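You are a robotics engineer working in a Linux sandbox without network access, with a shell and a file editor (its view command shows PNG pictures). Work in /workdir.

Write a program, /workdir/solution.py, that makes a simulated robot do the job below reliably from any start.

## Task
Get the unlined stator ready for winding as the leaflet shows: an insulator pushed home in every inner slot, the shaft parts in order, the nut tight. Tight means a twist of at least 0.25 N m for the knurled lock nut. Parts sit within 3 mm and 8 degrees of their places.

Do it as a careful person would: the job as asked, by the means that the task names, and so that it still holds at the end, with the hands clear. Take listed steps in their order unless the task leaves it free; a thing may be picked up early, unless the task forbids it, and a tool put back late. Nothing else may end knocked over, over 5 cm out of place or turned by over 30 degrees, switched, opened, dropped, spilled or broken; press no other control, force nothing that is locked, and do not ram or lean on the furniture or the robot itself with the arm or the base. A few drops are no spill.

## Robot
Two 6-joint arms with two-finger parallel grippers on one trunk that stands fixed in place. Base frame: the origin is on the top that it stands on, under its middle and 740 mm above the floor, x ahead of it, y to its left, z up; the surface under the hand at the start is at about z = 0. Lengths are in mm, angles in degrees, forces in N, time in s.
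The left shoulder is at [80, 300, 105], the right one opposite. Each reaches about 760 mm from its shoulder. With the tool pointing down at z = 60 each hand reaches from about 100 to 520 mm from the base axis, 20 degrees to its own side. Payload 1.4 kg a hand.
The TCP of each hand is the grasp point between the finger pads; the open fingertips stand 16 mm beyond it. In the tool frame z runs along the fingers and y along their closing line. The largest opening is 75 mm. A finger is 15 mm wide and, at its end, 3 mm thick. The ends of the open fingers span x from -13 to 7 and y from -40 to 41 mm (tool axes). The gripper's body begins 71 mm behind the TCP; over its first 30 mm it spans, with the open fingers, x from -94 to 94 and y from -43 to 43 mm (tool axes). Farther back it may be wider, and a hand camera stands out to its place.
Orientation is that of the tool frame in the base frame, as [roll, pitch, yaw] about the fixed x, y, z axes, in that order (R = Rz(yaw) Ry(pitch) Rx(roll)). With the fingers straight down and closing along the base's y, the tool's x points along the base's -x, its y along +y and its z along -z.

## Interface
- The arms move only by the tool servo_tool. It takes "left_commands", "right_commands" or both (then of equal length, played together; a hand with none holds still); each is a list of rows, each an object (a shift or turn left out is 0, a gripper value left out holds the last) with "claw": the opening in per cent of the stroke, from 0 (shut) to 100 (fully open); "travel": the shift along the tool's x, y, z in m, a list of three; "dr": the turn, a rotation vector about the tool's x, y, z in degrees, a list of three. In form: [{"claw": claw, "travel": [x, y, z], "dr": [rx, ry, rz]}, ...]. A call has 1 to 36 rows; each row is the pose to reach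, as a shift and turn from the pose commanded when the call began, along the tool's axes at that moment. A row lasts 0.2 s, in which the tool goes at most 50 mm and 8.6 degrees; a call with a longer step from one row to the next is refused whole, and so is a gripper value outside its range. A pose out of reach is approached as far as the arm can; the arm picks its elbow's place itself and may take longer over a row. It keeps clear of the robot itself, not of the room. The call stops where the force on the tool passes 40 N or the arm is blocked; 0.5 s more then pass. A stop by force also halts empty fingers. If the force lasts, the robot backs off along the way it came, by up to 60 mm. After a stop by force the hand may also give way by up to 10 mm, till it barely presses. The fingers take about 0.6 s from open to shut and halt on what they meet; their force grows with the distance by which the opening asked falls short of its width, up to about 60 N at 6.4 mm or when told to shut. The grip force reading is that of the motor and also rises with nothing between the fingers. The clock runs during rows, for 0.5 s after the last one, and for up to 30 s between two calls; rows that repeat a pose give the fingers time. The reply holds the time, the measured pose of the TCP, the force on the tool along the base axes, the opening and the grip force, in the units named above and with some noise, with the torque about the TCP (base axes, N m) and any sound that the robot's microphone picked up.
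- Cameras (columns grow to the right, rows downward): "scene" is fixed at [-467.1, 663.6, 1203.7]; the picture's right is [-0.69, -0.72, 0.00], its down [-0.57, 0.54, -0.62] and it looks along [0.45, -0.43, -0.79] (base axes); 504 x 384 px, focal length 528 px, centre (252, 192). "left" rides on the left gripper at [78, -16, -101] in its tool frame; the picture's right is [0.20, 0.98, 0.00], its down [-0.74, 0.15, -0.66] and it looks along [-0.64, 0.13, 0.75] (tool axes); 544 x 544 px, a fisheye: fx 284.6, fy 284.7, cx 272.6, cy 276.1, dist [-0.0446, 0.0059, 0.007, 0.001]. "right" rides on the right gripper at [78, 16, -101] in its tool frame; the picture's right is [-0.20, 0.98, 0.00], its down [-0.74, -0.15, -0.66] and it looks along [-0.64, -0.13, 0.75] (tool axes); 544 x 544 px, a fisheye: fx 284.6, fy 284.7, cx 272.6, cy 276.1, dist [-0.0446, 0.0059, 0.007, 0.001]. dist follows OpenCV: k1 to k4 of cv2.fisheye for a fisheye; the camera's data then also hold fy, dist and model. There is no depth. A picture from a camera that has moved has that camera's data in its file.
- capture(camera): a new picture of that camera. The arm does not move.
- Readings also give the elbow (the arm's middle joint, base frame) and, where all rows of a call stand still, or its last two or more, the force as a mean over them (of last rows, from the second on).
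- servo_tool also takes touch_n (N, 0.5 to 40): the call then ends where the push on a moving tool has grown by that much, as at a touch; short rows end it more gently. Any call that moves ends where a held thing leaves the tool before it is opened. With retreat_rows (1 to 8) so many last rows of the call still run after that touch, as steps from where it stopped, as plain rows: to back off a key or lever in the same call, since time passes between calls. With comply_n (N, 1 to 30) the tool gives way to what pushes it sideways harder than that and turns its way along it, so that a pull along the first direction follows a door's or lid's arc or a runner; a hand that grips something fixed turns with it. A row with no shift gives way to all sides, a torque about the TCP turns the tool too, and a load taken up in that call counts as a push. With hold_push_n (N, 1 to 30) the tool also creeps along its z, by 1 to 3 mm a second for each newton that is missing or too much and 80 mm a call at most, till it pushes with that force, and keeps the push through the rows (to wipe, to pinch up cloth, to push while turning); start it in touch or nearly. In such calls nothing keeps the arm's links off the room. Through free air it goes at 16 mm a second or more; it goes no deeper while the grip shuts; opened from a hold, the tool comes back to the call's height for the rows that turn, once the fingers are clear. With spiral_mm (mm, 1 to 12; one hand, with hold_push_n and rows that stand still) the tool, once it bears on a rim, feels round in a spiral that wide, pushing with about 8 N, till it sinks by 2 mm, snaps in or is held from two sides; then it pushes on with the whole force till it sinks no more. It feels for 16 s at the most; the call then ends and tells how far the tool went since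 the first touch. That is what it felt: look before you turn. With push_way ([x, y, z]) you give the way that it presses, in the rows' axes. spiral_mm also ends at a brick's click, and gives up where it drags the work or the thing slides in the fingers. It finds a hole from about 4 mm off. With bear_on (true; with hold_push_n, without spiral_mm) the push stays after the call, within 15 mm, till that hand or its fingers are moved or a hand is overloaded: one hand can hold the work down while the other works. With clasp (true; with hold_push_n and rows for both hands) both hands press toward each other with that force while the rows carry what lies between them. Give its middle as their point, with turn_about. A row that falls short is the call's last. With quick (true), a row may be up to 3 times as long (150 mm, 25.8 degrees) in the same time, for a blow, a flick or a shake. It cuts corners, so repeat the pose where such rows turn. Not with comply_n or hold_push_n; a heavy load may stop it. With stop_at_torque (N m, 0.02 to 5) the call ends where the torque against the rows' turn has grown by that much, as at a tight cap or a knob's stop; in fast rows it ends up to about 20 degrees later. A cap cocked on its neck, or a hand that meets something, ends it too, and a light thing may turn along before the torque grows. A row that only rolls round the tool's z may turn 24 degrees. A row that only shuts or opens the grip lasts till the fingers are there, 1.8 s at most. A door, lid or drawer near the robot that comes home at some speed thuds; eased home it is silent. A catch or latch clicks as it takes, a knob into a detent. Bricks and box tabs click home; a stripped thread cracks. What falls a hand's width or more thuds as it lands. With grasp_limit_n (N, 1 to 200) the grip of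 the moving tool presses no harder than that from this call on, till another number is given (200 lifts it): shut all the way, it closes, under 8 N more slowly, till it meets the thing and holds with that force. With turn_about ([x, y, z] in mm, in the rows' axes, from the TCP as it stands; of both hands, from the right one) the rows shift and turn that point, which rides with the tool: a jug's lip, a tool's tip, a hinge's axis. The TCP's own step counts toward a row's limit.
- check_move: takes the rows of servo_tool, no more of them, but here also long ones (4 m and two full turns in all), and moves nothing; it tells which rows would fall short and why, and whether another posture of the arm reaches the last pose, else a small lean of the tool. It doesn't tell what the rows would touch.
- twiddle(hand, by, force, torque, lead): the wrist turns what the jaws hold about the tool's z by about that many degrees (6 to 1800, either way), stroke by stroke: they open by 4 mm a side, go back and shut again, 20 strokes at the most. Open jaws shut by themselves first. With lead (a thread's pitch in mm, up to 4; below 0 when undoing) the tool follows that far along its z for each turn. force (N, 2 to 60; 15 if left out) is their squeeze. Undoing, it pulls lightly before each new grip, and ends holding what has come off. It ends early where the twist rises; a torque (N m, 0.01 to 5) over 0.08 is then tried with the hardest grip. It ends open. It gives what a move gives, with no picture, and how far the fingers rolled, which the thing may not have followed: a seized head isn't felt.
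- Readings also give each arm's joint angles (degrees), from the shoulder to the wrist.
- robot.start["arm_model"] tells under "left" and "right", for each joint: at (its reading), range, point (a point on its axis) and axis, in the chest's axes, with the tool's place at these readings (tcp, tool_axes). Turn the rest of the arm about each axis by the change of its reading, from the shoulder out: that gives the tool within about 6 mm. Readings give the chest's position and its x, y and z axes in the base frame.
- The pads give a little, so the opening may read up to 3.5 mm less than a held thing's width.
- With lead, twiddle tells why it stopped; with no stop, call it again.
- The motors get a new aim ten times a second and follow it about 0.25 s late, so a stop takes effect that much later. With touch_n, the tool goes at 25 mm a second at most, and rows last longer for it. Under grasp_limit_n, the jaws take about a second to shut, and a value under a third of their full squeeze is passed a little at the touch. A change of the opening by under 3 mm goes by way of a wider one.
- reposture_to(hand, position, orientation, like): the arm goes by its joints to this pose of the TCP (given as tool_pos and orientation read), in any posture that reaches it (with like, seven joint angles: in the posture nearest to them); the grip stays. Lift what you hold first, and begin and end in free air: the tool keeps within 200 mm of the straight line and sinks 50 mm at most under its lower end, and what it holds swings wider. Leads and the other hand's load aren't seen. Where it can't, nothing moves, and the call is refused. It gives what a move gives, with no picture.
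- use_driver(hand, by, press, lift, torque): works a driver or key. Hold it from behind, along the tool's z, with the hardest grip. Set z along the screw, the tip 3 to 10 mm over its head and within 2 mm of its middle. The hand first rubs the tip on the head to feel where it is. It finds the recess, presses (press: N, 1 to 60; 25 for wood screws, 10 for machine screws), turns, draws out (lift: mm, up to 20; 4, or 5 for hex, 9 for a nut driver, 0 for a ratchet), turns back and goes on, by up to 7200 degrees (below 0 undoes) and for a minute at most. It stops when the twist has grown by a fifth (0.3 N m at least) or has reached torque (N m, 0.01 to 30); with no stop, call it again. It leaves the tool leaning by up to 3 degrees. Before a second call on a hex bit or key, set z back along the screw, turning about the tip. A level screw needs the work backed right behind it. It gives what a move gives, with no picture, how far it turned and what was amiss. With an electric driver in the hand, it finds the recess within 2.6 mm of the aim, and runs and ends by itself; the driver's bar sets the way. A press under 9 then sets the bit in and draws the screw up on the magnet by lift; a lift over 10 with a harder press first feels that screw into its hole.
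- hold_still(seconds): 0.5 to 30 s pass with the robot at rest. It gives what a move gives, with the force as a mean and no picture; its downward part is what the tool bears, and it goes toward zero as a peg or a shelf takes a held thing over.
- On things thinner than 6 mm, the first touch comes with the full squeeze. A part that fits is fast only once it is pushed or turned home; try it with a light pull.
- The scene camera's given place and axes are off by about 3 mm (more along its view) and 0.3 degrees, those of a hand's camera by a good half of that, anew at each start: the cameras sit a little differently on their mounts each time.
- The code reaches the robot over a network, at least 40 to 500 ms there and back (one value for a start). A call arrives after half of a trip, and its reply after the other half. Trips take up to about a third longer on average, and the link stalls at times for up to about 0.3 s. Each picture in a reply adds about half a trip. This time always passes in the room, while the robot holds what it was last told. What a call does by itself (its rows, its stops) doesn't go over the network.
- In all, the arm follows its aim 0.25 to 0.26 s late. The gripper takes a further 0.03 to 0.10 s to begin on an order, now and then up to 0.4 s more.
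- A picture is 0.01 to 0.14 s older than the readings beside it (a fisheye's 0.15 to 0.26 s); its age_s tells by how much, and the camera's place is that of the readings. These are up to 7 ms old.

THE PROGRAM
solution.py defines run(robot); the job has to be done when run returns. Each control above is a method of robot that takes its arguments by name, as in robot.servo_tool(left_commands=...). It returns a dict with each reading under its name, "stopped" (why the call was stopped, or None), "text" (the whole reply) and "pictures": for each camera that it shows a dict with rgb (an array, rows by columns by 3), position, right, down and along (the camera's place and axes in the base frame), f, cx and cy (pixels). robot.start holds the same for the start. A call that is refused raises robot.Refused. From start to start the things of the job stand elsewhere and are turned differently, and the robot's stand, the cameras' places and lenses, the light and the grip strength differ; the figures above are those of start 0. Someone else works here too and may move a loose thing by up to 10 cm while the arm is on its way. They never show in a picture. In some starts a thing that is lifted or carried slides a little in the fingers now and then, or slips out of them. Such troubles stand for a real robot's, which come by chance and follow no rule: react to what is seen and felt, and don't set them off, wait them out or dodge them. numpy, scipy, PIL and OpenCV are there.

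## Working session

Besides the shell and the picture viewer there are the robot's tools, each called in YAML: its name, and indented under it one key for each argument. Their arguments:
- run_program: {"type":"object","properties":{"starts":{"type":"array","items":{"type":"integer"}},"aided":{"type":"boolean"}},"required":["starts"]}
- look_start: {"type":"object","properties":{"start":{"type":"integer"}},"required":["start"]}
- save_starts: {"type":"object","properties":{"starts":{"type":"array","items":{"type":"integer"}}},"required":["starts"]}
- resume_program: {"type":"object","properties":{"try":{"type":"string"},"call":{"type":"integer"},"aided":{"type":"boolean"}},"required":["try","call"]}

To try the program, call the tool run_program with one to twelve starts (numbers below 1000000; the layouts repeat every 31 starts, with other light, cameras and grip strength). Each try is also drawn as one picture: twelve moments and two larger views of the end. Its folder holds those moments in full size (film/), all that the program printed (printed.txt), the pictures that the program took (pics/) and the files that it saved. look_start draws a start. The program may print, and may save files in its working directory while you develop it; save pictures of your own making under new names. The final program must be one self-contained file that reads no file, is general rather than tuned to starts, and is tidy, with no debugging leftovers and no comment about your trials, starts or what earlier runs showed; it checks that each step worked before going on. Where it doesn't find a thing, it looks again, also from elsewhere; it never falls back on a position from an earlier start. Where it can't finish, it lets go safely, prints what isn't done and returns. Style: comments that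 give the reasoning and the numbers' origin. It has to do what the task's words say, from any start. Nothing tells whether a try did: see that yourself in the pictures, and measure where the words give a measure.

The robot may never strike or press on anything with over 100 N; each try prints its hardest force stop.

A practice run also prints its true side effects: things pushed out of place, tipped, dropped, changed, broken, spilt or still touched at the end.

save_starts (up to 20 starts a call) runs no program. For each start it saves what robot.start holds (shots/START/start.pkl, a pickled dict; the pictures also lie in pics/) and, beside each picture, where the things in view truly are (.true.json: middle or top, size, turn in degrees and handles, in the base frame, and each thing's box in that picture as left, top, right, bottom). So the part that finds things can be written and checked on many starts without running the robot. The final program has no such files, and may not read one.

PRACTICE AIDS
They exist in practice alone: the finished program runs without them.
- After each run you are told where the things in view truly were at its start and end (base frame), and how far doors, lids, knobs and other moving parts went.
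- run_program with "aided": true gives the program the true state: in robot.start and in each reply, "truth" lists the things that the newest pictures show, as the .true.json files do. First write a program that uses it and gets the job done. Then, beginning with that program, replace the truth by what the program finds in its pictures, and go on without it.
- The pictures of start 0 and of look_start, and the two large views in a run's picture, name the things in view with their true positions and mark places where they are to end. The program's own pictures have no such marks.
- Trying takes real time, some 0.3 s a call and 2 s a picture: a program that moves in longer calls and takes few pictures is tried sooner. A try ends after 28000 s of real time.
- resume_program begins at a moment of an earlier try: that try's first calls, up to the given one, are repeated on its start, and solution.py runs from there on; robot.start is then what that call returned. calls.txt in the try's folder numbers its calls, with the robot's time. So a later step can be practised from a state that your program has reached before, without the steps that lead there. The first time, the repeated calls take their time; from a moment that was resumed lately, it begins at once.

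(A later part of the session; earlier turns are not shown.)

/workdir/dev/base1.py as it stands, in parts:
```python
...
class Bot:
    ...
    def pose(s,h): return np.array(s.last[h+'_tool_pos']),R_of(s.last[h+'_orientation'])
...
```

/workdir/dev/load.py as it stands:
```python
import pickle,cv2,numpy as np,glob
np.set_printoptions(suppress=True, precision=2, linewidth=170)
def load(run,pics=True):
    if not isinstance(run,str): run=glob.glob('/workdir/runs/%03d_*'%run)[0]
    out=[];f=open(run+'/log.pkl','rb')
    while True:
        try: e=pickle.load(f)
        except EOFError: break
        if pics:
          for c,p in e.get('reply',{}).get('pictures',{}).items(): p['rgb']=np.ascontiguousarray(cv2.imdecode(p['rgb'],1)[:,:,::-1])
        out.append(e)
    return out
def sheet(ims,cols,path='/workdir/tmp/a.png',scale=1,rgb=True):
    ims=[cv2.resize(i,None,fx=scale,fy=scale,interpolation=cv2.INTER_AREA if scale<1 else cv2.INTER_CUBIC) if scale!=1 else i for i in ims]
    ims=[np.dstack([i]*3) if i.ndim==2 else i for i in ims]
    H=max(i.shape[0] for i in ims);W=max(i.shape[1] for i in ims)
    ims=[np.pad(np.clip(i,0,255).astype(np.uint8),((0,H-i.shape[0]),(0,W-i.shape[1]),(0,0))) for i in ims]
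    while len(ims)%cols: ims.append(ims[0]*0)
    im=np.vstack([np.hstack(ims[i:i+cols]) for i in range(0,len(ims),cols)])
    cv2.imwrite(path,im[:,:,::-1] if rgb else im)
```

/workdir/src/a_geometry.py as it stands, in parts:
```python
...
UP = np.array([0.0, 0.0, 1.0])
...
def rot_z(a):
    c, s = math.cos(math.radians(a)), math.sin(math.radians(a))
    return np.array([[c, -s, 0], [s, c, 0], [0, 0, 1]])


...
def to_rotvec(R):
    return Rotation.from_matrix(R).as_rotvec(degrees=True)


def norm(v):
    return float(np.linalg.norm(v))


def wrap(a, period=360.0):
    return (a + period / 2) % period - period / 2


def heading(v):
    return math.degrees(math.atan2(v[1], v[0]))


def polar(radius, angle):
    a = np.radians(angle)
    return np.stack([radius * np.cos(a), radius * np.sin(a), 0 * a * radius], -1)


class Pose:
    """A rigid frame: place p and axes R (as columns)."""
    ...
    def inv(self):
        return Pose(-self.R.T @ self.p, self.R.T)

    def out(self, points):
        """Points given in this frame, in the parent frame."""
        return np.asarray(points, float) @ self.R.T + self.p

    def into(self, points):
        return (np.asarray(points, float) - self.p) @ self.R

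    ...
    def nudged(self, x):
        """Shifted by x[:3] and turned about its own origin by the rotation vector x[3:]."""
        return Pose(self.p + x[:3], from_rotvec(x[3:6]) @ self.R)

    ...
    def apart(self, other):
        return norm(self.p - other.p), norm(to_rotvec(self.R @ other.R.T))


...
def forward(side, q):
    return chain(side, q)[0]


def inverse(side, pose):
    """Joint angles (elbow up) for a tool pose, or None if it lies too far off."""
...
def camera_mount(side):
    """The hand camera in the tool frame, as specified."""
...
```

View /workdir/tmp/a.png

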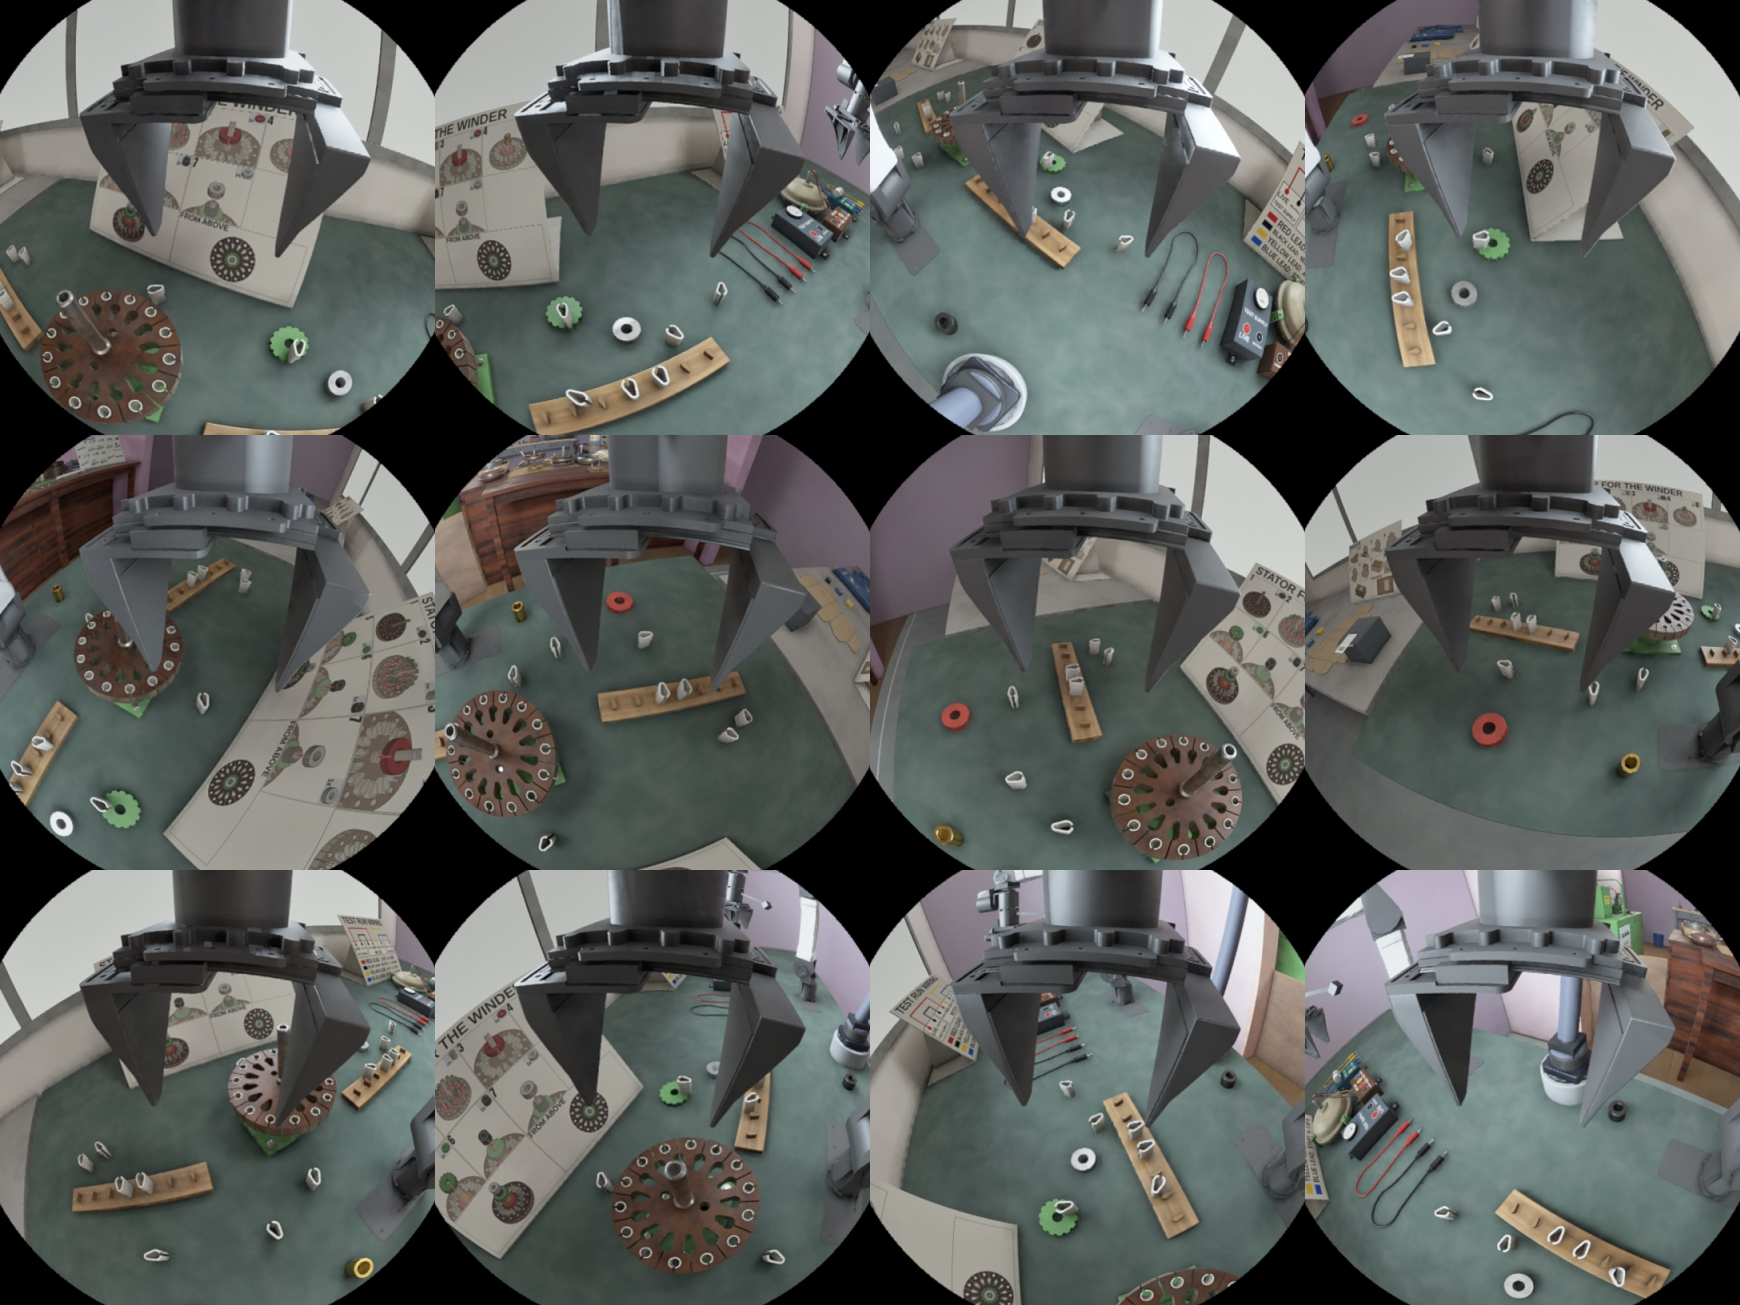

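```bash
cd /workdir; cat > src/b_shapes.py <<'E'
# ------------------------------------------------------------------ shapes
# Sizes were measured in hand-camera pictures, against the arms' own travel.

SLOTS = 14
SLOT_STEP = 360.0 / SLOTS
CORE_RADIUS, CORE_BOTTOM, CORE_TOP = 76.0, 58.0, 78.5
EYELET_CIRCLE, EYELET_RADIUS, EYELET_Z = 65.6, 5.3, 79.8     # the white liners of the outer slots
SLOT_CIRCLE = 50.0                     # the middle of each inner slot's wide end
SHAFT_RADIUS, SHAFT_TOP = 7.5, 164.0
EYELETS = polar(EYELET_CIRCLE, np.arange(SLOTS) * SLOT_STEP) + EYELET_Z * UP


E
cat > src/c_vision.py <<'E'
# ------------------------------------------------------------------ vision

class View:
    """A hand-camera picture, with the best estimate of where the camera stood."""

    def __init__(self, picture, arm, q, opening):
        self.rgb, self.arm, self.q, self.opening = picture["rgb"], arm, q, opening
        self.focal = np.array([picture["f"], picture["fy"]])
        self.centre = np.array([picture["cx"], picture["cy"]])
        self.lens = picture["dist"]
        self.pose = arm.camera_at(q)
        self.eyelets = None            # (indices, pixels) once the stator is found in it

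    def bend(self, t):
        k, s = self.lens, t * t
        return 1 + s * (k[0] + s * (k[1] + s * (k[2] + s * k[3])))

    def pixels(self, points, pose=None):
        X = (pose or self.pose).into(points)
        r = np.hypot(X[..., 0], X[..., 1]) + 1e-9
        t = np.minimum(np.arctan2(r, X[..., 2]), 1.5)
        return X[..., :2] * (t * self.bend(t) / r)[..., None] * self.focal + self.centre

    def rays(self, pixels):
        x = (np.asarray(pixels, float) - self.centre) / self.focal
        t = d = np.linalg.norm(x, axis=-1) + 1e-9
        for _ in range(6):
            t = d / self.bend(t)
        return np.concatenate([x * (np.sin(t) / d)[..., None], np.cos(t)[..., None]], -1) @ self.pose.R.T

    def ground(self, pixels, z):
        """Where these pixels' rays meet the level z."""
        d = self.rays(pixels)
        return self.pose.p + d * ((z - self.pose.p[2]) / np.minimum(d[..., 2], -1e-3))[..., None]

    def sample(self, image, points):
        uv = self.pixels(points).astype(np.float32)
        flat = uv.reshape(-1, uv.shape[-2], 2) if uv.ndim > 1 else uv.reshape(1, 1, 2)
        return cv2.remap(image, flat, None, cv2.INTER_LINEAR).reshape(uv.shape[:-1] + image.shape[2:])

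    def patch(self, image, middle, half, step):
        """The level square round middle, as if seen from straight above (x across, y down)."""
        return self.sample(image, middle + grid(half, step))

    def whiteness(self):
        """Log of the weakest colour: high only on white things, and free of the exposure."""
        return np.log(self.rgb.min(2).astype(np.float32) + 20)


def grid(half, step):
    a = np.arange(-round(half / step), round(half / step) + 1) * step
    x, y = np.meshgrid(a, a)
    return np.stack([x, y, 0 * x], -1)


def summit(score):
    """The best score and its offset in cells from the middle; no offset if it is on the border."""
    i, j = np.unravel_index(score.argmax(), score.shape)
    if not (0 < i < score.shape[0] - 1 and 0 < j < score.shape[1] - 1):
        return float(score[i, j]), None
    return float(score[i, j]), np.array([j + vertex(*score[i, j - 1:j + 2]) - (score.shape[1] - 1) / 2,
                                         i + vertex(*score[i - 1:i + 2, j]) - (score.shape[0] - 1) / 2, 0])


def vertex(a, b, c):
    """Place of the top of the parabola through three evenly spaced values."""
    return 0.5 * (c - a) / (2 * b - a - c + 1e-9)


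def correlate(image, template, mask):
    """Normalised correlation under a mask, damped where the picture is nearly flat."""
    mask = (mask / mask.sum()).astype(np.float32)
    template = template - (template * mask).sum()
    kernel = (template * mask / math.sqrt((template ** 2 * mask).sum())).astype(np.float32)
    image = image - np.float32(image.mean())
    mean = cv2.matchTemplate(image, mask, cv2.TM_CCORR)
    spread = cv2.matchTemplate(image * image, mask, cv2.TM_CCORR) - mean ** 2
    return cv2.matchTemplate(image, kernel, cv2.TM_CCORR) / np.sqrt(np.maximum(spread, 0) + 0.05 ** 2)


def eyelet_score(image, step):
    r = np.linalg.norm(grid(8.0, step), axis=-1)
    return correlate(image, np.exp(-0.5 * ((r - EYELET_RADIUS) / 0.9) ** 2), (r > 2.7) & (r <= 8.0))


def fit_camera(view, stator, indices, pixels):
    """Move the view's pose so that the eyelets fall on their pixels; gives each one's miss."""
    start, points = view.pose, stator.out(EYELETS[indices])
    fit = least_squares(lambda x: (view.pixels(points, start.nudged(x)) - pixels).ravel(),
                        np.zeros(6), loss="cauchy", f_scale=0.3)
    view.pose = start.nudged(fit.x)
    return np.linalg.norm(fit.fun.reshape(-1, 2), axis=1)


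def lock_on_stator(view, stator, reaches=(5.0, 1.5)):
    """Fix the camera's pose from the eyelets, given a pose good to a few millimetres."""
    white, start, step = view.whiteness(), view.pose, 0.4
    for reach in reaches:
        indices, pixels = [], []
        for k, point in enumerate(stator.out(EYELETS)):
            score, offset = summit(eyelet_score(view.patch(white, point, 8.0 + reach, step), step))
            if score > 0.55 and offset is not None:
                indices.append(k)
                pixels.append(view.pixels(point + offset * step))
        if len(indices) < 6:
            view.pose = start
            return False
        indices, pixels = np.array(indices), np.array(pixels)
        good = fit_camera(view, stator, indices, pixels) < 0.5
    if good.sum() < max(6, 0.65 * len(good)):
        view.pose = start
        return False
    view.eyelets = indices[good], pixels[good]
    fit_camera(view, stator, *view.eyelets)
    return True


def search_stator(view, near=None):
    """Find the circle of 14 eyelets with no good prior. Gives the stator's pose as this view has it.

    If near is given, that pose is kept and the view's pose is fitted to it instead.
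    """
    step, half = 1.25, 250.0 if near is None else 150.0
    middle = view.ground([272, 130], EYELET_Z) if near is None else near.p + EYELET_Z * UP
    score = eyelet_score(view.patch(view.whiteness(), middle, half, step), step)
    rows, cols = np.nonzero((score > 0.55) & (score >= cv2.dilate(score, np.ones((9, 9)))))
    if len(rows) < 8:
        return None
    spots = middle[0] + 1j * middle[1] + (cols + 1j * rows - (len(score) - 1) / 2 * (1 + 1j)) * step
    centres = (middle + grid(half - 60, 4.0)).reshape(-1, 3) @ [1, 1j, 0]
    d = (spots[None] - centres[:, None]).astype(np.complex64)
    votes = (np.exp(-((abs(d) - EYELET_CIRCLE) / 9) ** 2 + 1j * SLOTS * np.angle(d))).sum(1)
    best = abs(votes).argmax()
    if abs(votes[best]) < 4.5:
        return None
    yaw = math.degrees(np.angle(votes[best])) / SLOTS
    if near is not None:
        yaw = heading(near.R[:, 0]) + wrap(yaw - heading(near.R[:, 0]), SLOT_STEP)
    stator = Pose([centres[best].real, centres[best].imag, 0], rot_z(yaw))
    # An arm that is not yet calibrated sees the circle as an ellipse, so match it affinely.
    model, guess = np.c_[EYELETS[:, :2], np.ones(SLOTS)], stator.out(EYELETS) @ [1, 1j, 0]
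    for reach in (10, 7, 4):
        gaps = abs(guess[:, None] - spots[None])
        indices = np.nonzero(gaps.min(1) < reach)[0]
        if len(indices) < 8:
            return None
        found = spots[gaps.argmin(1)[indices]]
        guess = model @ np.linalg.lstsq(model[indices], found, rcond=None)[0]
    pixels = view.pixels(np.c_[found.real, found.imag, np.full(len(found), EYELET_Z)])
    start = view.pose
    if near is not None:
        view.pose, stator = near * stator.inv() * view.pose, near
    fit_camera(view, stator, indices, pixels)
    if lock_on_stator(view, stator, (3.0, 1.5)) and len(view.eyelets[0]) >= 8 \
            and view.pose.apart(start)[1] < 12:
        return stator
    view.pose, view.eyelets = start, None
    return None


E
cat > tmp/t.py <<'E'
for f in ('src/a_geometry.py','src/b_shapes.py','src/c_vision.py','dev/load.py'): exec(open(f).read())
import time
class A:
    def __init__(s,side): s.side=side
    def camera_at(s,q): return forward(s.side,q)*camera_mount(s.side)
def mkview(e):
    (h,pic),=e['reply']['pictures'].items();a=A(1 if h=='left' else -1)
    u,_,v=np.linalg.svd(np.array([pic['right'],pic['down'],pic['along']]).T)
    return View(pic,a,inverse(a.side,Pose(pic['position'],u@v)*camera_mount(a.side).inv()),75)
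if __name__=='__main__':
  for s in (2,9,17,25):
    L=load(f'runs/008_start{s}');print(s)
    for i,e in enumerate([e for e in L if e['call']=='capture']):
        v=mkview(e);p0=v.pose;t=time.time();st=search_stator(v)
        if st: print('  ',i,st.p,round(heading(st.R[:,0]),1),len(v.eyelets[0]),to_rotvec(v.pose.R@p0.R.T),v.pose.p-p0.p,'d',round(norm(v.pose.p-st.p-80*UP)),'t %.2f'%(time.time()-t))
E
python3 tmp/t.py
```

```text
2
   1 [292.14 -28.87   0.  ] -0.1 12 [2.38 2.2  0.03] [ 11.58 -13.29   4.37] d 294 t 0.10
   2 [287.23 -28.54   0.  ] 1.5 12 [3.54 1.07 1.66] [  9.54 -18.66  -5.36] d 307 t 0.09
   3 [289.88 -20.39   0.  ] -0.5 9 [ 1.42  2.33 -0.68] [ 9.2  -7.45 -2.08] d 246 t 0.09
   13 [281.11 -36.6    0.  ] -6.5 13 [ 1.13 -4.54 -1.31] [-24.55  -8.28  -2.13] d 280 t 0.10
   14 [274.53 -47.24   0.  ] -3.9 13 [ 3.2  -3.78  1.35] [-27.89 -16.66   1.82] d 331 t 0.10
   15 [285.28 -15.86   0.  ] -5.5 13 [ 0.14 -5.   -0.12] [-22.96   0.97   2.34] d 243 t 0.09
   23 [293.71 -62.56   0.  ] -6.1 13 [ 3.18 -2.69 -0.83] [-14.51 -20.11   8.05] d 266 t 0.09
9
   1 [283.96 199.56   0.  ] -2.8 13 [-1.62 -2.93 -0.57] [-11.38   7.65  -0.84] d 231 t 0.09
   3 [281.32 194.49   0.  ] -2.6 11 [-0.09 -3.07 -0.53] [-15.26  -0.39   3.4 ] d 285 t 0.09
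   4 [272.51 186.52   0.  ] -2.5 8 [ 1.33 -2.54 -0.46] [-12.84  -6.1    4.5 ] d 286 t 0.08
   10 [283.22 198.14   0.  ] -1.8 14 [-1.58 -2.79  0.32] [-10.64   7.59   4.73] d 247 t 0.10
   14 [293.31 222.     0.  ] -3.2 13 [-3.84 -0.7  -2.11] [ 5.6  37.31 -7.36] d 353 t 0.12
17
   0 [294.34 293.3    0.  ] -2.1 12 [-0.19  2.11 -0.22] [6.64 2.28 4.79] d 213 t 0.09
   1 [296.93 271.57   0.  ] -1.2 9 [1.82 1.7  0.84] [  5.61 -11.25   4.31] d 258 t 0.09
   4 [291.86 300.39   0.  ] -1.8 12 [-0.79  2.44  0.07] [15.    4.08  1.83] d 281 t 0.09
   9 [291.74 286.68   0.  ] -2.8 12 [-0.44  2.05 -0.63] [11.45  3.21  1.98] d 273 t 0.09
   10 [292.76 274.04   0.  ] -2.3 12 [ 2.05  1.62 -0.19] [ 7.46 -7.69  2.67] d 228 t 0.09
25
   0 [285.3  390.74   0.  ] -0.7 13 [ 0.6  -0.84 -0.05] [-3.87 -1.53 -0.51] d 234 t 0.10
   4 [286.41 388.07   0.  ] -1.1 11 [ 0.42 -0.19 -0.39] [-0.01 -3.    0.44] d 304 t 0.10
   5 [283.36 387.91   0.  ] -0.7 13 [-0.23 -0.34 -0.07] [-1.91  2.78 -0.42] d 277 t 0.12
   6 [286.08 386.72   0.  ] -1.1 13 [-0.23 -0.41 -0.08] [-0.73  1.61 -0.58] d 251 t 0.11
   9 [285.56 388.79   0.  ] -1.0 14 [ 0.41 -0.94 -0.08] [-5.15  0.41  0.9 ] d 231 t 0.11
```

```bash
cd /workdir && ls . src dev tmp runs && cat src/a_geometry.py src/b_shapes.py
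```

```text
.:
dev
pics
runs
shots
solution.py
src
start0
tmp

dev:
base0.py
base1.py
exp1.py
exp2.py
exp3.py
exp4.py
exp5.py
hooks.py
load.py
vis0.py

runs:
002_start1
004_start1
005_start1
006_start5
007_start1
008_start17
008_start2
008_start25
008_start9

src:
a_geometry.py
b_shapes.py
c_vision.py

tmp:
a.png
b.png
cov.py
cov2.py
fit.py
kin.py
leaf.py
lm.py
m0.png
m1.png
m2.png
m3.png
mont.py
ring.py
rings.pkl
t.py
tab.py
zs.pkl
import itertools
import math

import cv2
import numpy as np
from scipy.optimize import least_squares
from scipy.spatial.transform import Rotation

# Lengths are in mm and angles in degrees throughout.

# ---------------------------------------------------------------- geometry

UP = np.array([0.0, 0.0, 1.0])
DOWN = np.diag([-1.0, 1.0, -1.0])      # tool axes with the fingers straight down


def rot_x(a):
    c, s = math.cos(math.radians(a)), math.sin(math.radians(a))
    return np.array([[1, 0, 0], [0, c, -s], [0, s, c]])


def rot_y(a):
    c, s = math.cos(math.radians(a)), math.sin(math.radians(a))
    return np.array([[c, 0, s], [0, 1, 0], [-s, 0, c]])


def rot_z(a):
    c, s = math.cos(math.radians(a)), math.sin(math.radians(a))
    return np.array([[c, -s, 0], [s, c, 0], [0, 0, 1]])


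def from_rotvec(v):
    return cv2.Rodrigues(np.radians(np.asarray(v, float)))[0]


def to_rotvec(R):
    return Rotation.from_matrix(R).as_rotvec(degrees=True)


def norm(v):
    return float(np.linalg.norm(v))


def wrap(a, period=360.0):
    return (a + period / 2) % period - period / 2


def heading(v):
    return math.degrees(math.atan2(v[1], v[0]))


def polar(radius, angle):
    a = np.radians(angle)
    return np.stack([radius * np.cos(a), radius * np.sin(a), 0 * a * radius], -1)


class Pose:
    """A rigid frame: place p and axes R (as columns)."""

    def __init__(self, p, R=np.eye(3)):
        self.p, self.R = np.array(p, float), R

    def __mul__(self, other):
        return Pose(self.p + self.R @ other.p, self.R @ other.R)

    def inv(self):
        return Pose(-self.R.T @ self.p, self.R.T)

    def out(self, points):
        """Points given in this frame, in the parent frame."""
        return np.asarray(points, float) @ self.R.T + self.p

    def into(self, points):
        return (np.asarray(points, float) - self.p) @ self.R

    def moved(self, shift):
        return Pose(self.p + shift, self.R)

    def nudged(self, x):
        """Shifted by x[:3] and turned about its own origin by the rotation vector x[3:]."""
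        return Pose(self.p + x[:3], from_rotvec(x[3:6]) @ self.R)

    def toward(self, other, t):
        turn = from_rotvec(t * to_rotvec(other.R @ self.R.T))
        return Pose(self.p + t * (other.p - self.p), turn @ self.R)

    def apart(self, other):
        return norm(self.p - other.p), norm(to_rotvec(self.R @ other.R.T))


# -------------------------------------------------------------- kinematics
# Link lengths and joint ranges are those of robot.start["arm_model"], taken at the
# readings (0, 0, 90, 0, 90, 0). The two arms mirror each other; side is +1 for the left.

JOINT_LOW = np.array([-148.0, -88, 2, -88, 2, -118])
JOINT_HIGH = np.array([173.0, 118, 175, 88, 178, 118])
FLANGE = np.array([[0, 0, 1.0], [0, 1, 0], [-1, 0, 0]])


def shoulder(side):
    return np.array([60.0, 300.0 * side, 105.0])


def chain(side, q):
    """The tool's pose, a point on each joint's axis, and the axes."""
    R1 = rot_z(-side * q[0])
    p2 = shoulder(side) + 20 * R1[:, 0]
    p3 = p2 + 264 * (R1 @ rot_y(q[1]))[:, 2]
    p4 = p3 + R1 @ rot_y(q[1] + q[2] - 90) @ [245, 0, 60]
    R4 = R1 @ rot_y(q[1] + q[2] + q[3] - 90)
    p5 = p4 + 74 * R4[:, 0]
    R5 = R4 @ rot_z(side * (q[4] - 90))
    R6 = R5 @ rot_x(-side * q[5])
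    axes = [-side * UP, R1[:, 1], R1[:, 1], R1[:, 1], side * R4[:, 2], -side * R5[:, 0]]
    return (Pose(p5 + R6 @ [166.3, 0, -44], R6 @ FLANGE),
            np.array([shoulder(side), p2, p3, p4, p5, p5]), np.array(axes))


def forward(side, q):
    return chain(side, q)[0]


def inverse(side, pose):
    """Joint angles (elbow up) for a tool pose, or None if it lies too far off."""
    wrist = pose.p - 166.3 * pose.R[:, 2] - 44 * pose.R[:, 0] - shoulder(side)
    azimuth = heading(wrist)
    M = rot_z(-azimuth) @ pose.R @ FLANGE.T
    pitch = wrap(heading([M[0, 0], -M[2, 0]]) - 90) + 90
    sway = math.degrees(math.asin(max(-1.0, min(1.0, M[1, 0]))))
    M = rot_z(-sway) @ rot_y(-pitch) @ M
    r = math.hypot(wrist[0], wrist[1]) - 20 - 74 * math.cos(math.radians(pitch))
    z = wrist[2] + 74 * math.sin(math.radians(pitch))
    span = math.hypot(r, z)
    cosine = (264 ** 2 + span ** 2 - 245 ** 2 - 60 ** 2) / (2 * 264 * span)
    if abs(cosine) > 1:
        return None
    q2 = math.atan2(r, z) - math.acos(cosine)
    forearm = heading([r - 264 * math.sin(q2), 264 * math.cos(q2) - z]) + heading([245, 60])
    q2 = math.degrees(q2)
    return np.array([-side * azimuth, q2, forearm - q2 + 90, pitch - forearm,
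                     90 + side * sway, -side * heading([M[1, 1], M[2, 1]])])


def joint_room(q):
    """Degrees left before the nearest end of a joint's range."""
    return -180.0 if q is None else float(min((q - JOINT_LOW).min(), (JOINT_HIGH - q).min()))


def camera_mount(side):
    """The hand camera in the tool frame, as specified."""
    u, _, v = np.linalg.svd([[0.2030 * side, -0.7385, -0.6430],
                             [0.9792, 0.1535 * side, 0.1328 * side],
                             [0.0, -0.6566, 0.7543]])
    return Pose([78.0, -16.0 * side, -101.0], u @ v)


# ------------------------------------------------------------------ shapes
# Sizes were measured in hand-camera pictures, against the arms' own travel.

SLOTS = 14
SLOT_STEP = 360.0 / SLOTS
CORE_RADIUS, CORE_BOTTOM, CORE_TOP = 76.0, 58.0, 78.5
EYELET_CIRCLE, EYELET_RADIUS, EYELET_Z = 65.6, 5.3, 79.8     # the white liners of the outer slots
SLOT_CIRCLE = 50.0                     # the middle of each inner slot's wide end
SHAFT_RADIUS, SHAFT_TOP = 7.5, 164.0
EYELETS = polar(EYELET_CIRCLE, np.arange(SLOTS) * SLOT_STEP) + EYELET_Z * UP
```

```bash
cd /workdir && cat src/c_vision.py && cat dev/hooks.py dev/load.py
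```

```text
# ------------------------------------------------------------------ vision

class View:
    """A hand-camera picture, with the best estimate of where the camera stood."""

    def __init__(self, picture, arm, q, opening):
        self.rgb, self.arm, self.q, self.opening = picture["rgb"], arm, q, opening
        self.focal = np.array([picture["f"], picture["fy"]])
        self.centre = np.array([picture["cx"], picture["cy"]])
        self.lens = picture["dist"]
        self.pose = arm.camera_at(q)
        self.eyelets = None            # (indices, pixels) once the stator is found in it

    def bend(self, t):
        k, s = self.lens, t * t
        return 1 + s * (k[0] + s * (k[1] + s * (k[2] + s * k[3])))

    def pixels(self, points, pose=None):
        X = (pose or self.pose).into(points)
        r = np.hypot(X[..., 0], X[..., 1]) + 1e-9
        t = np.minimum(np.arctan2(r, X[..., 2]), 1.5)
        return X[..., :2] * (t * self.bend(t) / r)[..., None] * self.focal + self.centre

    def rays(self, pixels):
        x = (np.asarray(pixels, float) - self.centre) / self.focal
        t = d = np.linalg.norm(x, axis=-1) + 1e-9
        for _ in range(6):
            t = d / self.bend(t)
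        return np.concatenate([x * (np.sin(t) / d)[..., None], np.cos(t)[..., None]], -1) @ self.pose.R.T

    def ground(self, pixels, z):
        """Where these pixels' rays meet the level z."""
        d = self.rays(pixels)
        return self.pose.p + d * ((z - self.pose.p[2]) / np.minimum(d[..., 2], -1e-3))[..., None]

    def sample(self, image, points):
        uv = self.pixels(points).astype(np.float32)
        flat = uv.reshape(-1, uv.shape[-2], 2) if uv.ndim > 1 else uv.reshape(1, 1, 2)
        return cv2.remap(image, flat, None, cv2.INTER_LINEAR).reshape(uv.shape[:-1] + image.shape[2:])

    def patch(self, image, middle, half, step):
        """The level square round middle, as if seen from straight above (x across, y down)."""
        return self.sample(image, middle + grid(half, step))

    def whiteness(self):
        """Log of the weakest colour: high only on white things, and free of the exposure."""
        return np.log(self.rgb.min(2).astype(np.float32) + 20)


def grid(half, step):
    a = np.arange(-round(half / step), round(half / step) + 1) * step
    x, y = np.meshgrid(a, a)
    return np.stack([x, y, 0 * x], -1)


def summit(score):
    """The best score and its offset in cells from the middle; no offset if it is on the border."""
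    i, j = np.unravel_index(score.argmax(), score.shape)
    if not (0 < i < score.shape[0] - 1 and 0 < j < score.shape[1] - 1):
        return float(score[i, j]), None
    return float(score[i, j]), np.array([j + vertex(*score[i, j - 1:j + 2]) - (score.shape[1] - 1) / 2,
                                         i + vertex(*score[i - 1:i + 2, j]) - (score.shape[0] - 1) / 2, 0])


def vertex(a, b, c):
    """Place of the top of the parabola through three evenly spaced values."""
    return 0.5 * (c - a) / (2 * b - a - c + 1e-9)


def correlate(image, template, mask):
    """Normalised correlation under a mask, damped where the picture is nearly flat."""
    mask = (mask / mask.sum()).astype(np.float32)
    template = template - (template * mask).sum()
    kernel = (template * mask / math.sqrt((template ** 2 * mask).sum())).astype(np.float32)
    image = image - np.float32(image.mean())
    mean = cv2.matchTemplate(image, mask, cv2.TM_CCORR)
    spread = cv2.matchTemplate(image * image, mask, cv2.TM_CCORR) - mean ** 2
    return cv2.matchTemplate(image, kernel, cv2.TM_CCORR) / np.sqrt(np.maximum(spread, 0) + 0.05 ** 2)


def eyelet_score(image, step):
    r = np.linalg.norm(grid(8.0, step), axis=-1)
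    return correlate(image, np.exp(-0.5 * ((r - EYELET_RADIUS) / 0.9) ** 2), (r > 2.7) & (r <= 8.0))


def fit_camera(view, stator, indices, pixels):
    """Move the view's pose so that the eyelets fall on their pixels; gives each one's miss."""
    start, points = view.pose, stator.out(EYELETS[indices])
    fit = least_squares(lambda x: (view.pixels(points, start.nudged(x)) - pixels).ravel(),
                        np.zeros(6), loss="cauchy", f_scale=0.3)
    view.pose = start.nudged(fit.x)
    return np.linalg.norm(fit.fun.reshape(-1, 2), axis=1)


def lock_on_stator(view, stator, reaches=(5.0, 1.5)):
    """Fix the camera's pose from the eyelets, given a pose good to a few millimetres."""
    white, start, step = view.whiteness(), view.pose, 0.4
    for reach in reaches:
        indices, pixels = [], []
        for k, point in enumerate(stator.out(EYELETS)):
            score, offset = summit(eyelet_score(view.patch(white, point, 8.0 + reach, step), step))
            if score > 0.55 and offset is not None:
                indices.append(k)
                pixels.append(view.pixels(point + offset * step))
        if len(indices) < 6:
            view.pose = start
            return False
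        indices, pixels = np.array(indices), np.array(pixels)
        good = fit_camera(view, stator, indices, pixels) < 0.5
    if good.sum() < max(6, 0.65 * len(good)):
        view.pose = start
        return False
    view.eyelets = indices[good], pixels[good]
    fit_camera(view, stator, *view.eyelets)
    return True


def search_stator(view, near=None):
    """Find the circle of 14 eyelets with no good prior. Gives the stator's pose as this view has it.

    If near is given, that pose is kept and the view's pose is fitted to it instead.
    """
    step, half = 1.25, 250.0 if near is None else 150.0
    middle = view.ground([272, 130], EYELET_Z) if near is None else near.p + EYELET_Z * UP
    score = eyelet_score(view.patch(view.whiteness(), middle, half, step), step)
    rows, cols = np.nonzero((score > 0.55) & (score >= cv2.dilate(score, np.ones((9, 9)))))
    if len(rows) < 8:
        return None
    spots = middle[0] + 1j * middle[1] + (cols + 1j * rows - (len(score) - 1) / 2 * (1 + 1j)) * step
    centres = (middle + grid(half - 60, 4.0)).reshape(-1, 3) @ [1, 1j, 0]
    d = (spots[None] - centres[:, None]).astype(np.complex64)
    votes = (np.exp(-((abs(d) - EYELET_CIRCLE) / 9) ** 2 + 1j * SLOTS * np.angle(d))).sum(1)
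    best = abs(votes).argmax()
    if abs(votes[best]) < 4.5:
        return None
    yaw = math.degrees(np.angle(votes[best])) / SLOTS
    if near is not None:
        yaw = heading(near.R[:, 0]) + wrap(yaw - heading(near.R[:, 0]), SLOT_STEP)
    stator = Pose([centres[best].real, centres[best].imag, 0], rot_z(yaw))
    # An arm that is not yet calibrated sees the circle as an ellipse, so match it affinely.
    model, guess = np.c_[EYELETS[:, :2], np.ones(SLOTS)], stator.out(EYELETS) @ [1, 1j, 0]
    for reach in (10, 7, 4):
        gaps = abs(guess[:, None] - spots[None])
        indices = np.nonzero(gaps.min(1) < reach)[0]
        if len(indices) < 8:
            return None
        found = spots[gaps.argmin(1)[indices]]
        guess = model @ np.linalg.lstsq(model[indices], found, rcond=None)[0]
    pixels = view.pixels(np.c_[found.real, found.imag, np.full(len(found), EYELET_Z)])
    start = view.pose
    if near is not None:
        view.pose, stator = near * stator.inv() * view.pose, near
    fit_camera(view, stator, indices, pixels)
    if lock_on_stator(view, stator, (3.0, 1.5)) and len(view.eyelets[0]) >= 8 \
            and view.pose.apart(start)[1] < 12:
        return stator
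    view.pose, view.eyelets = start, None
    return None




# ---- development only ----
import pickle as _pickle, time as _time
np.set_printoptions(suppress=True, precision=2, linewidth=170)
class _Spy:
    def __init__(s, robot):
        s._r = robot; s.start = robot.start; s.Refused = robot.Refused; s.log = []; s.n = 0; s.f = open('log.pkl', 'wb'); s.tag = ''
        s._dump(dict(call='start', n=0, reply=s._strip(robot.start)))
    def _strip(s, r):
        r = dict(r)
        if 'pictures' in r: r['pictures'] = {c: dict(p, rgb=cv2.imencode('.jpg', p['rgb'][:, :, ::-1], [cv2.IMWRITE_JPEG_QUALITY, 98, cv2.IMWRITE_JPEG_SAMPLING_FACTOR, cv2.IMWRITE_JPEG_SAMPLING_FACTOR_444])[1]) for c, p in r['pictures'].items()}
        return r
    def _dump(s, e): _pickle.dump(e, s.f); s.f.flush()
    def note(s, **kw): s._dump(dict(call='note', n=s.n, **kw))
    def __getattr__(s, name):
        f = getattr(s._r, name)
        def g(**kw):
            t = _time.time(); r = f(**kw); s.n += 1
            s._dump(dict(call=name, n=s.n, args=kw, reply=s._strip(r), real=_time.time() - t, tag=s.tag))
            return r
        return g
import pickle,cv2,numpy as np,glob
np.set_printoptions(suppress=True, precision=2, linewidth=170)
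def load(run,pics=True):
    if not isinstance(run,str): run=glob.glob('/workdir/runs/%03d_*'%run)[0]
    out=[];f=open(run+'/log.pkl','rb')
    while True:
        try: e=pickle.load(f)
        except EOFError: break
        if pics:
          for c,p in e.get('reply',{}).get('pictures',{}).items(): p['rgb']=np.ascontiguousarray(cv2.imdecode(p['rgb'],1)[:,:,::-1])
        out.append(e)
    return out
def sheet(ims,cols,path='/workdir/tmp/a.png',scale=1,rgb=True):
    ims=[cv2.resize(i,None,fx=scale,fy=scale,interpolation=cv2.INTER_AREA if scale<1 else cv2.INTER_CUBIC) if scale!=1 else i for i in ims]
    ims=[np.dstack([i]*3) if i.ndim==2 else i for i in ims]
    H=max(i.shape[0] for i in ims);W=max(i.shape[1] for i in ims)
    ims=[np.pad(np.clip(i,0,255).astype(np.uint8),((0,H-i.shape[0]),(0,W-i.shape[1]),(0,0))) for i in ims]
    while len(ims)%cols: ims.append(ims[0]*0)
    im=np.vstack([np.hstack(ims[i:i+cols]) for i in range(0,len(ims),cols)])
    cv2.imwrite(path,im[:,:,::-1] if rgb else im)
```

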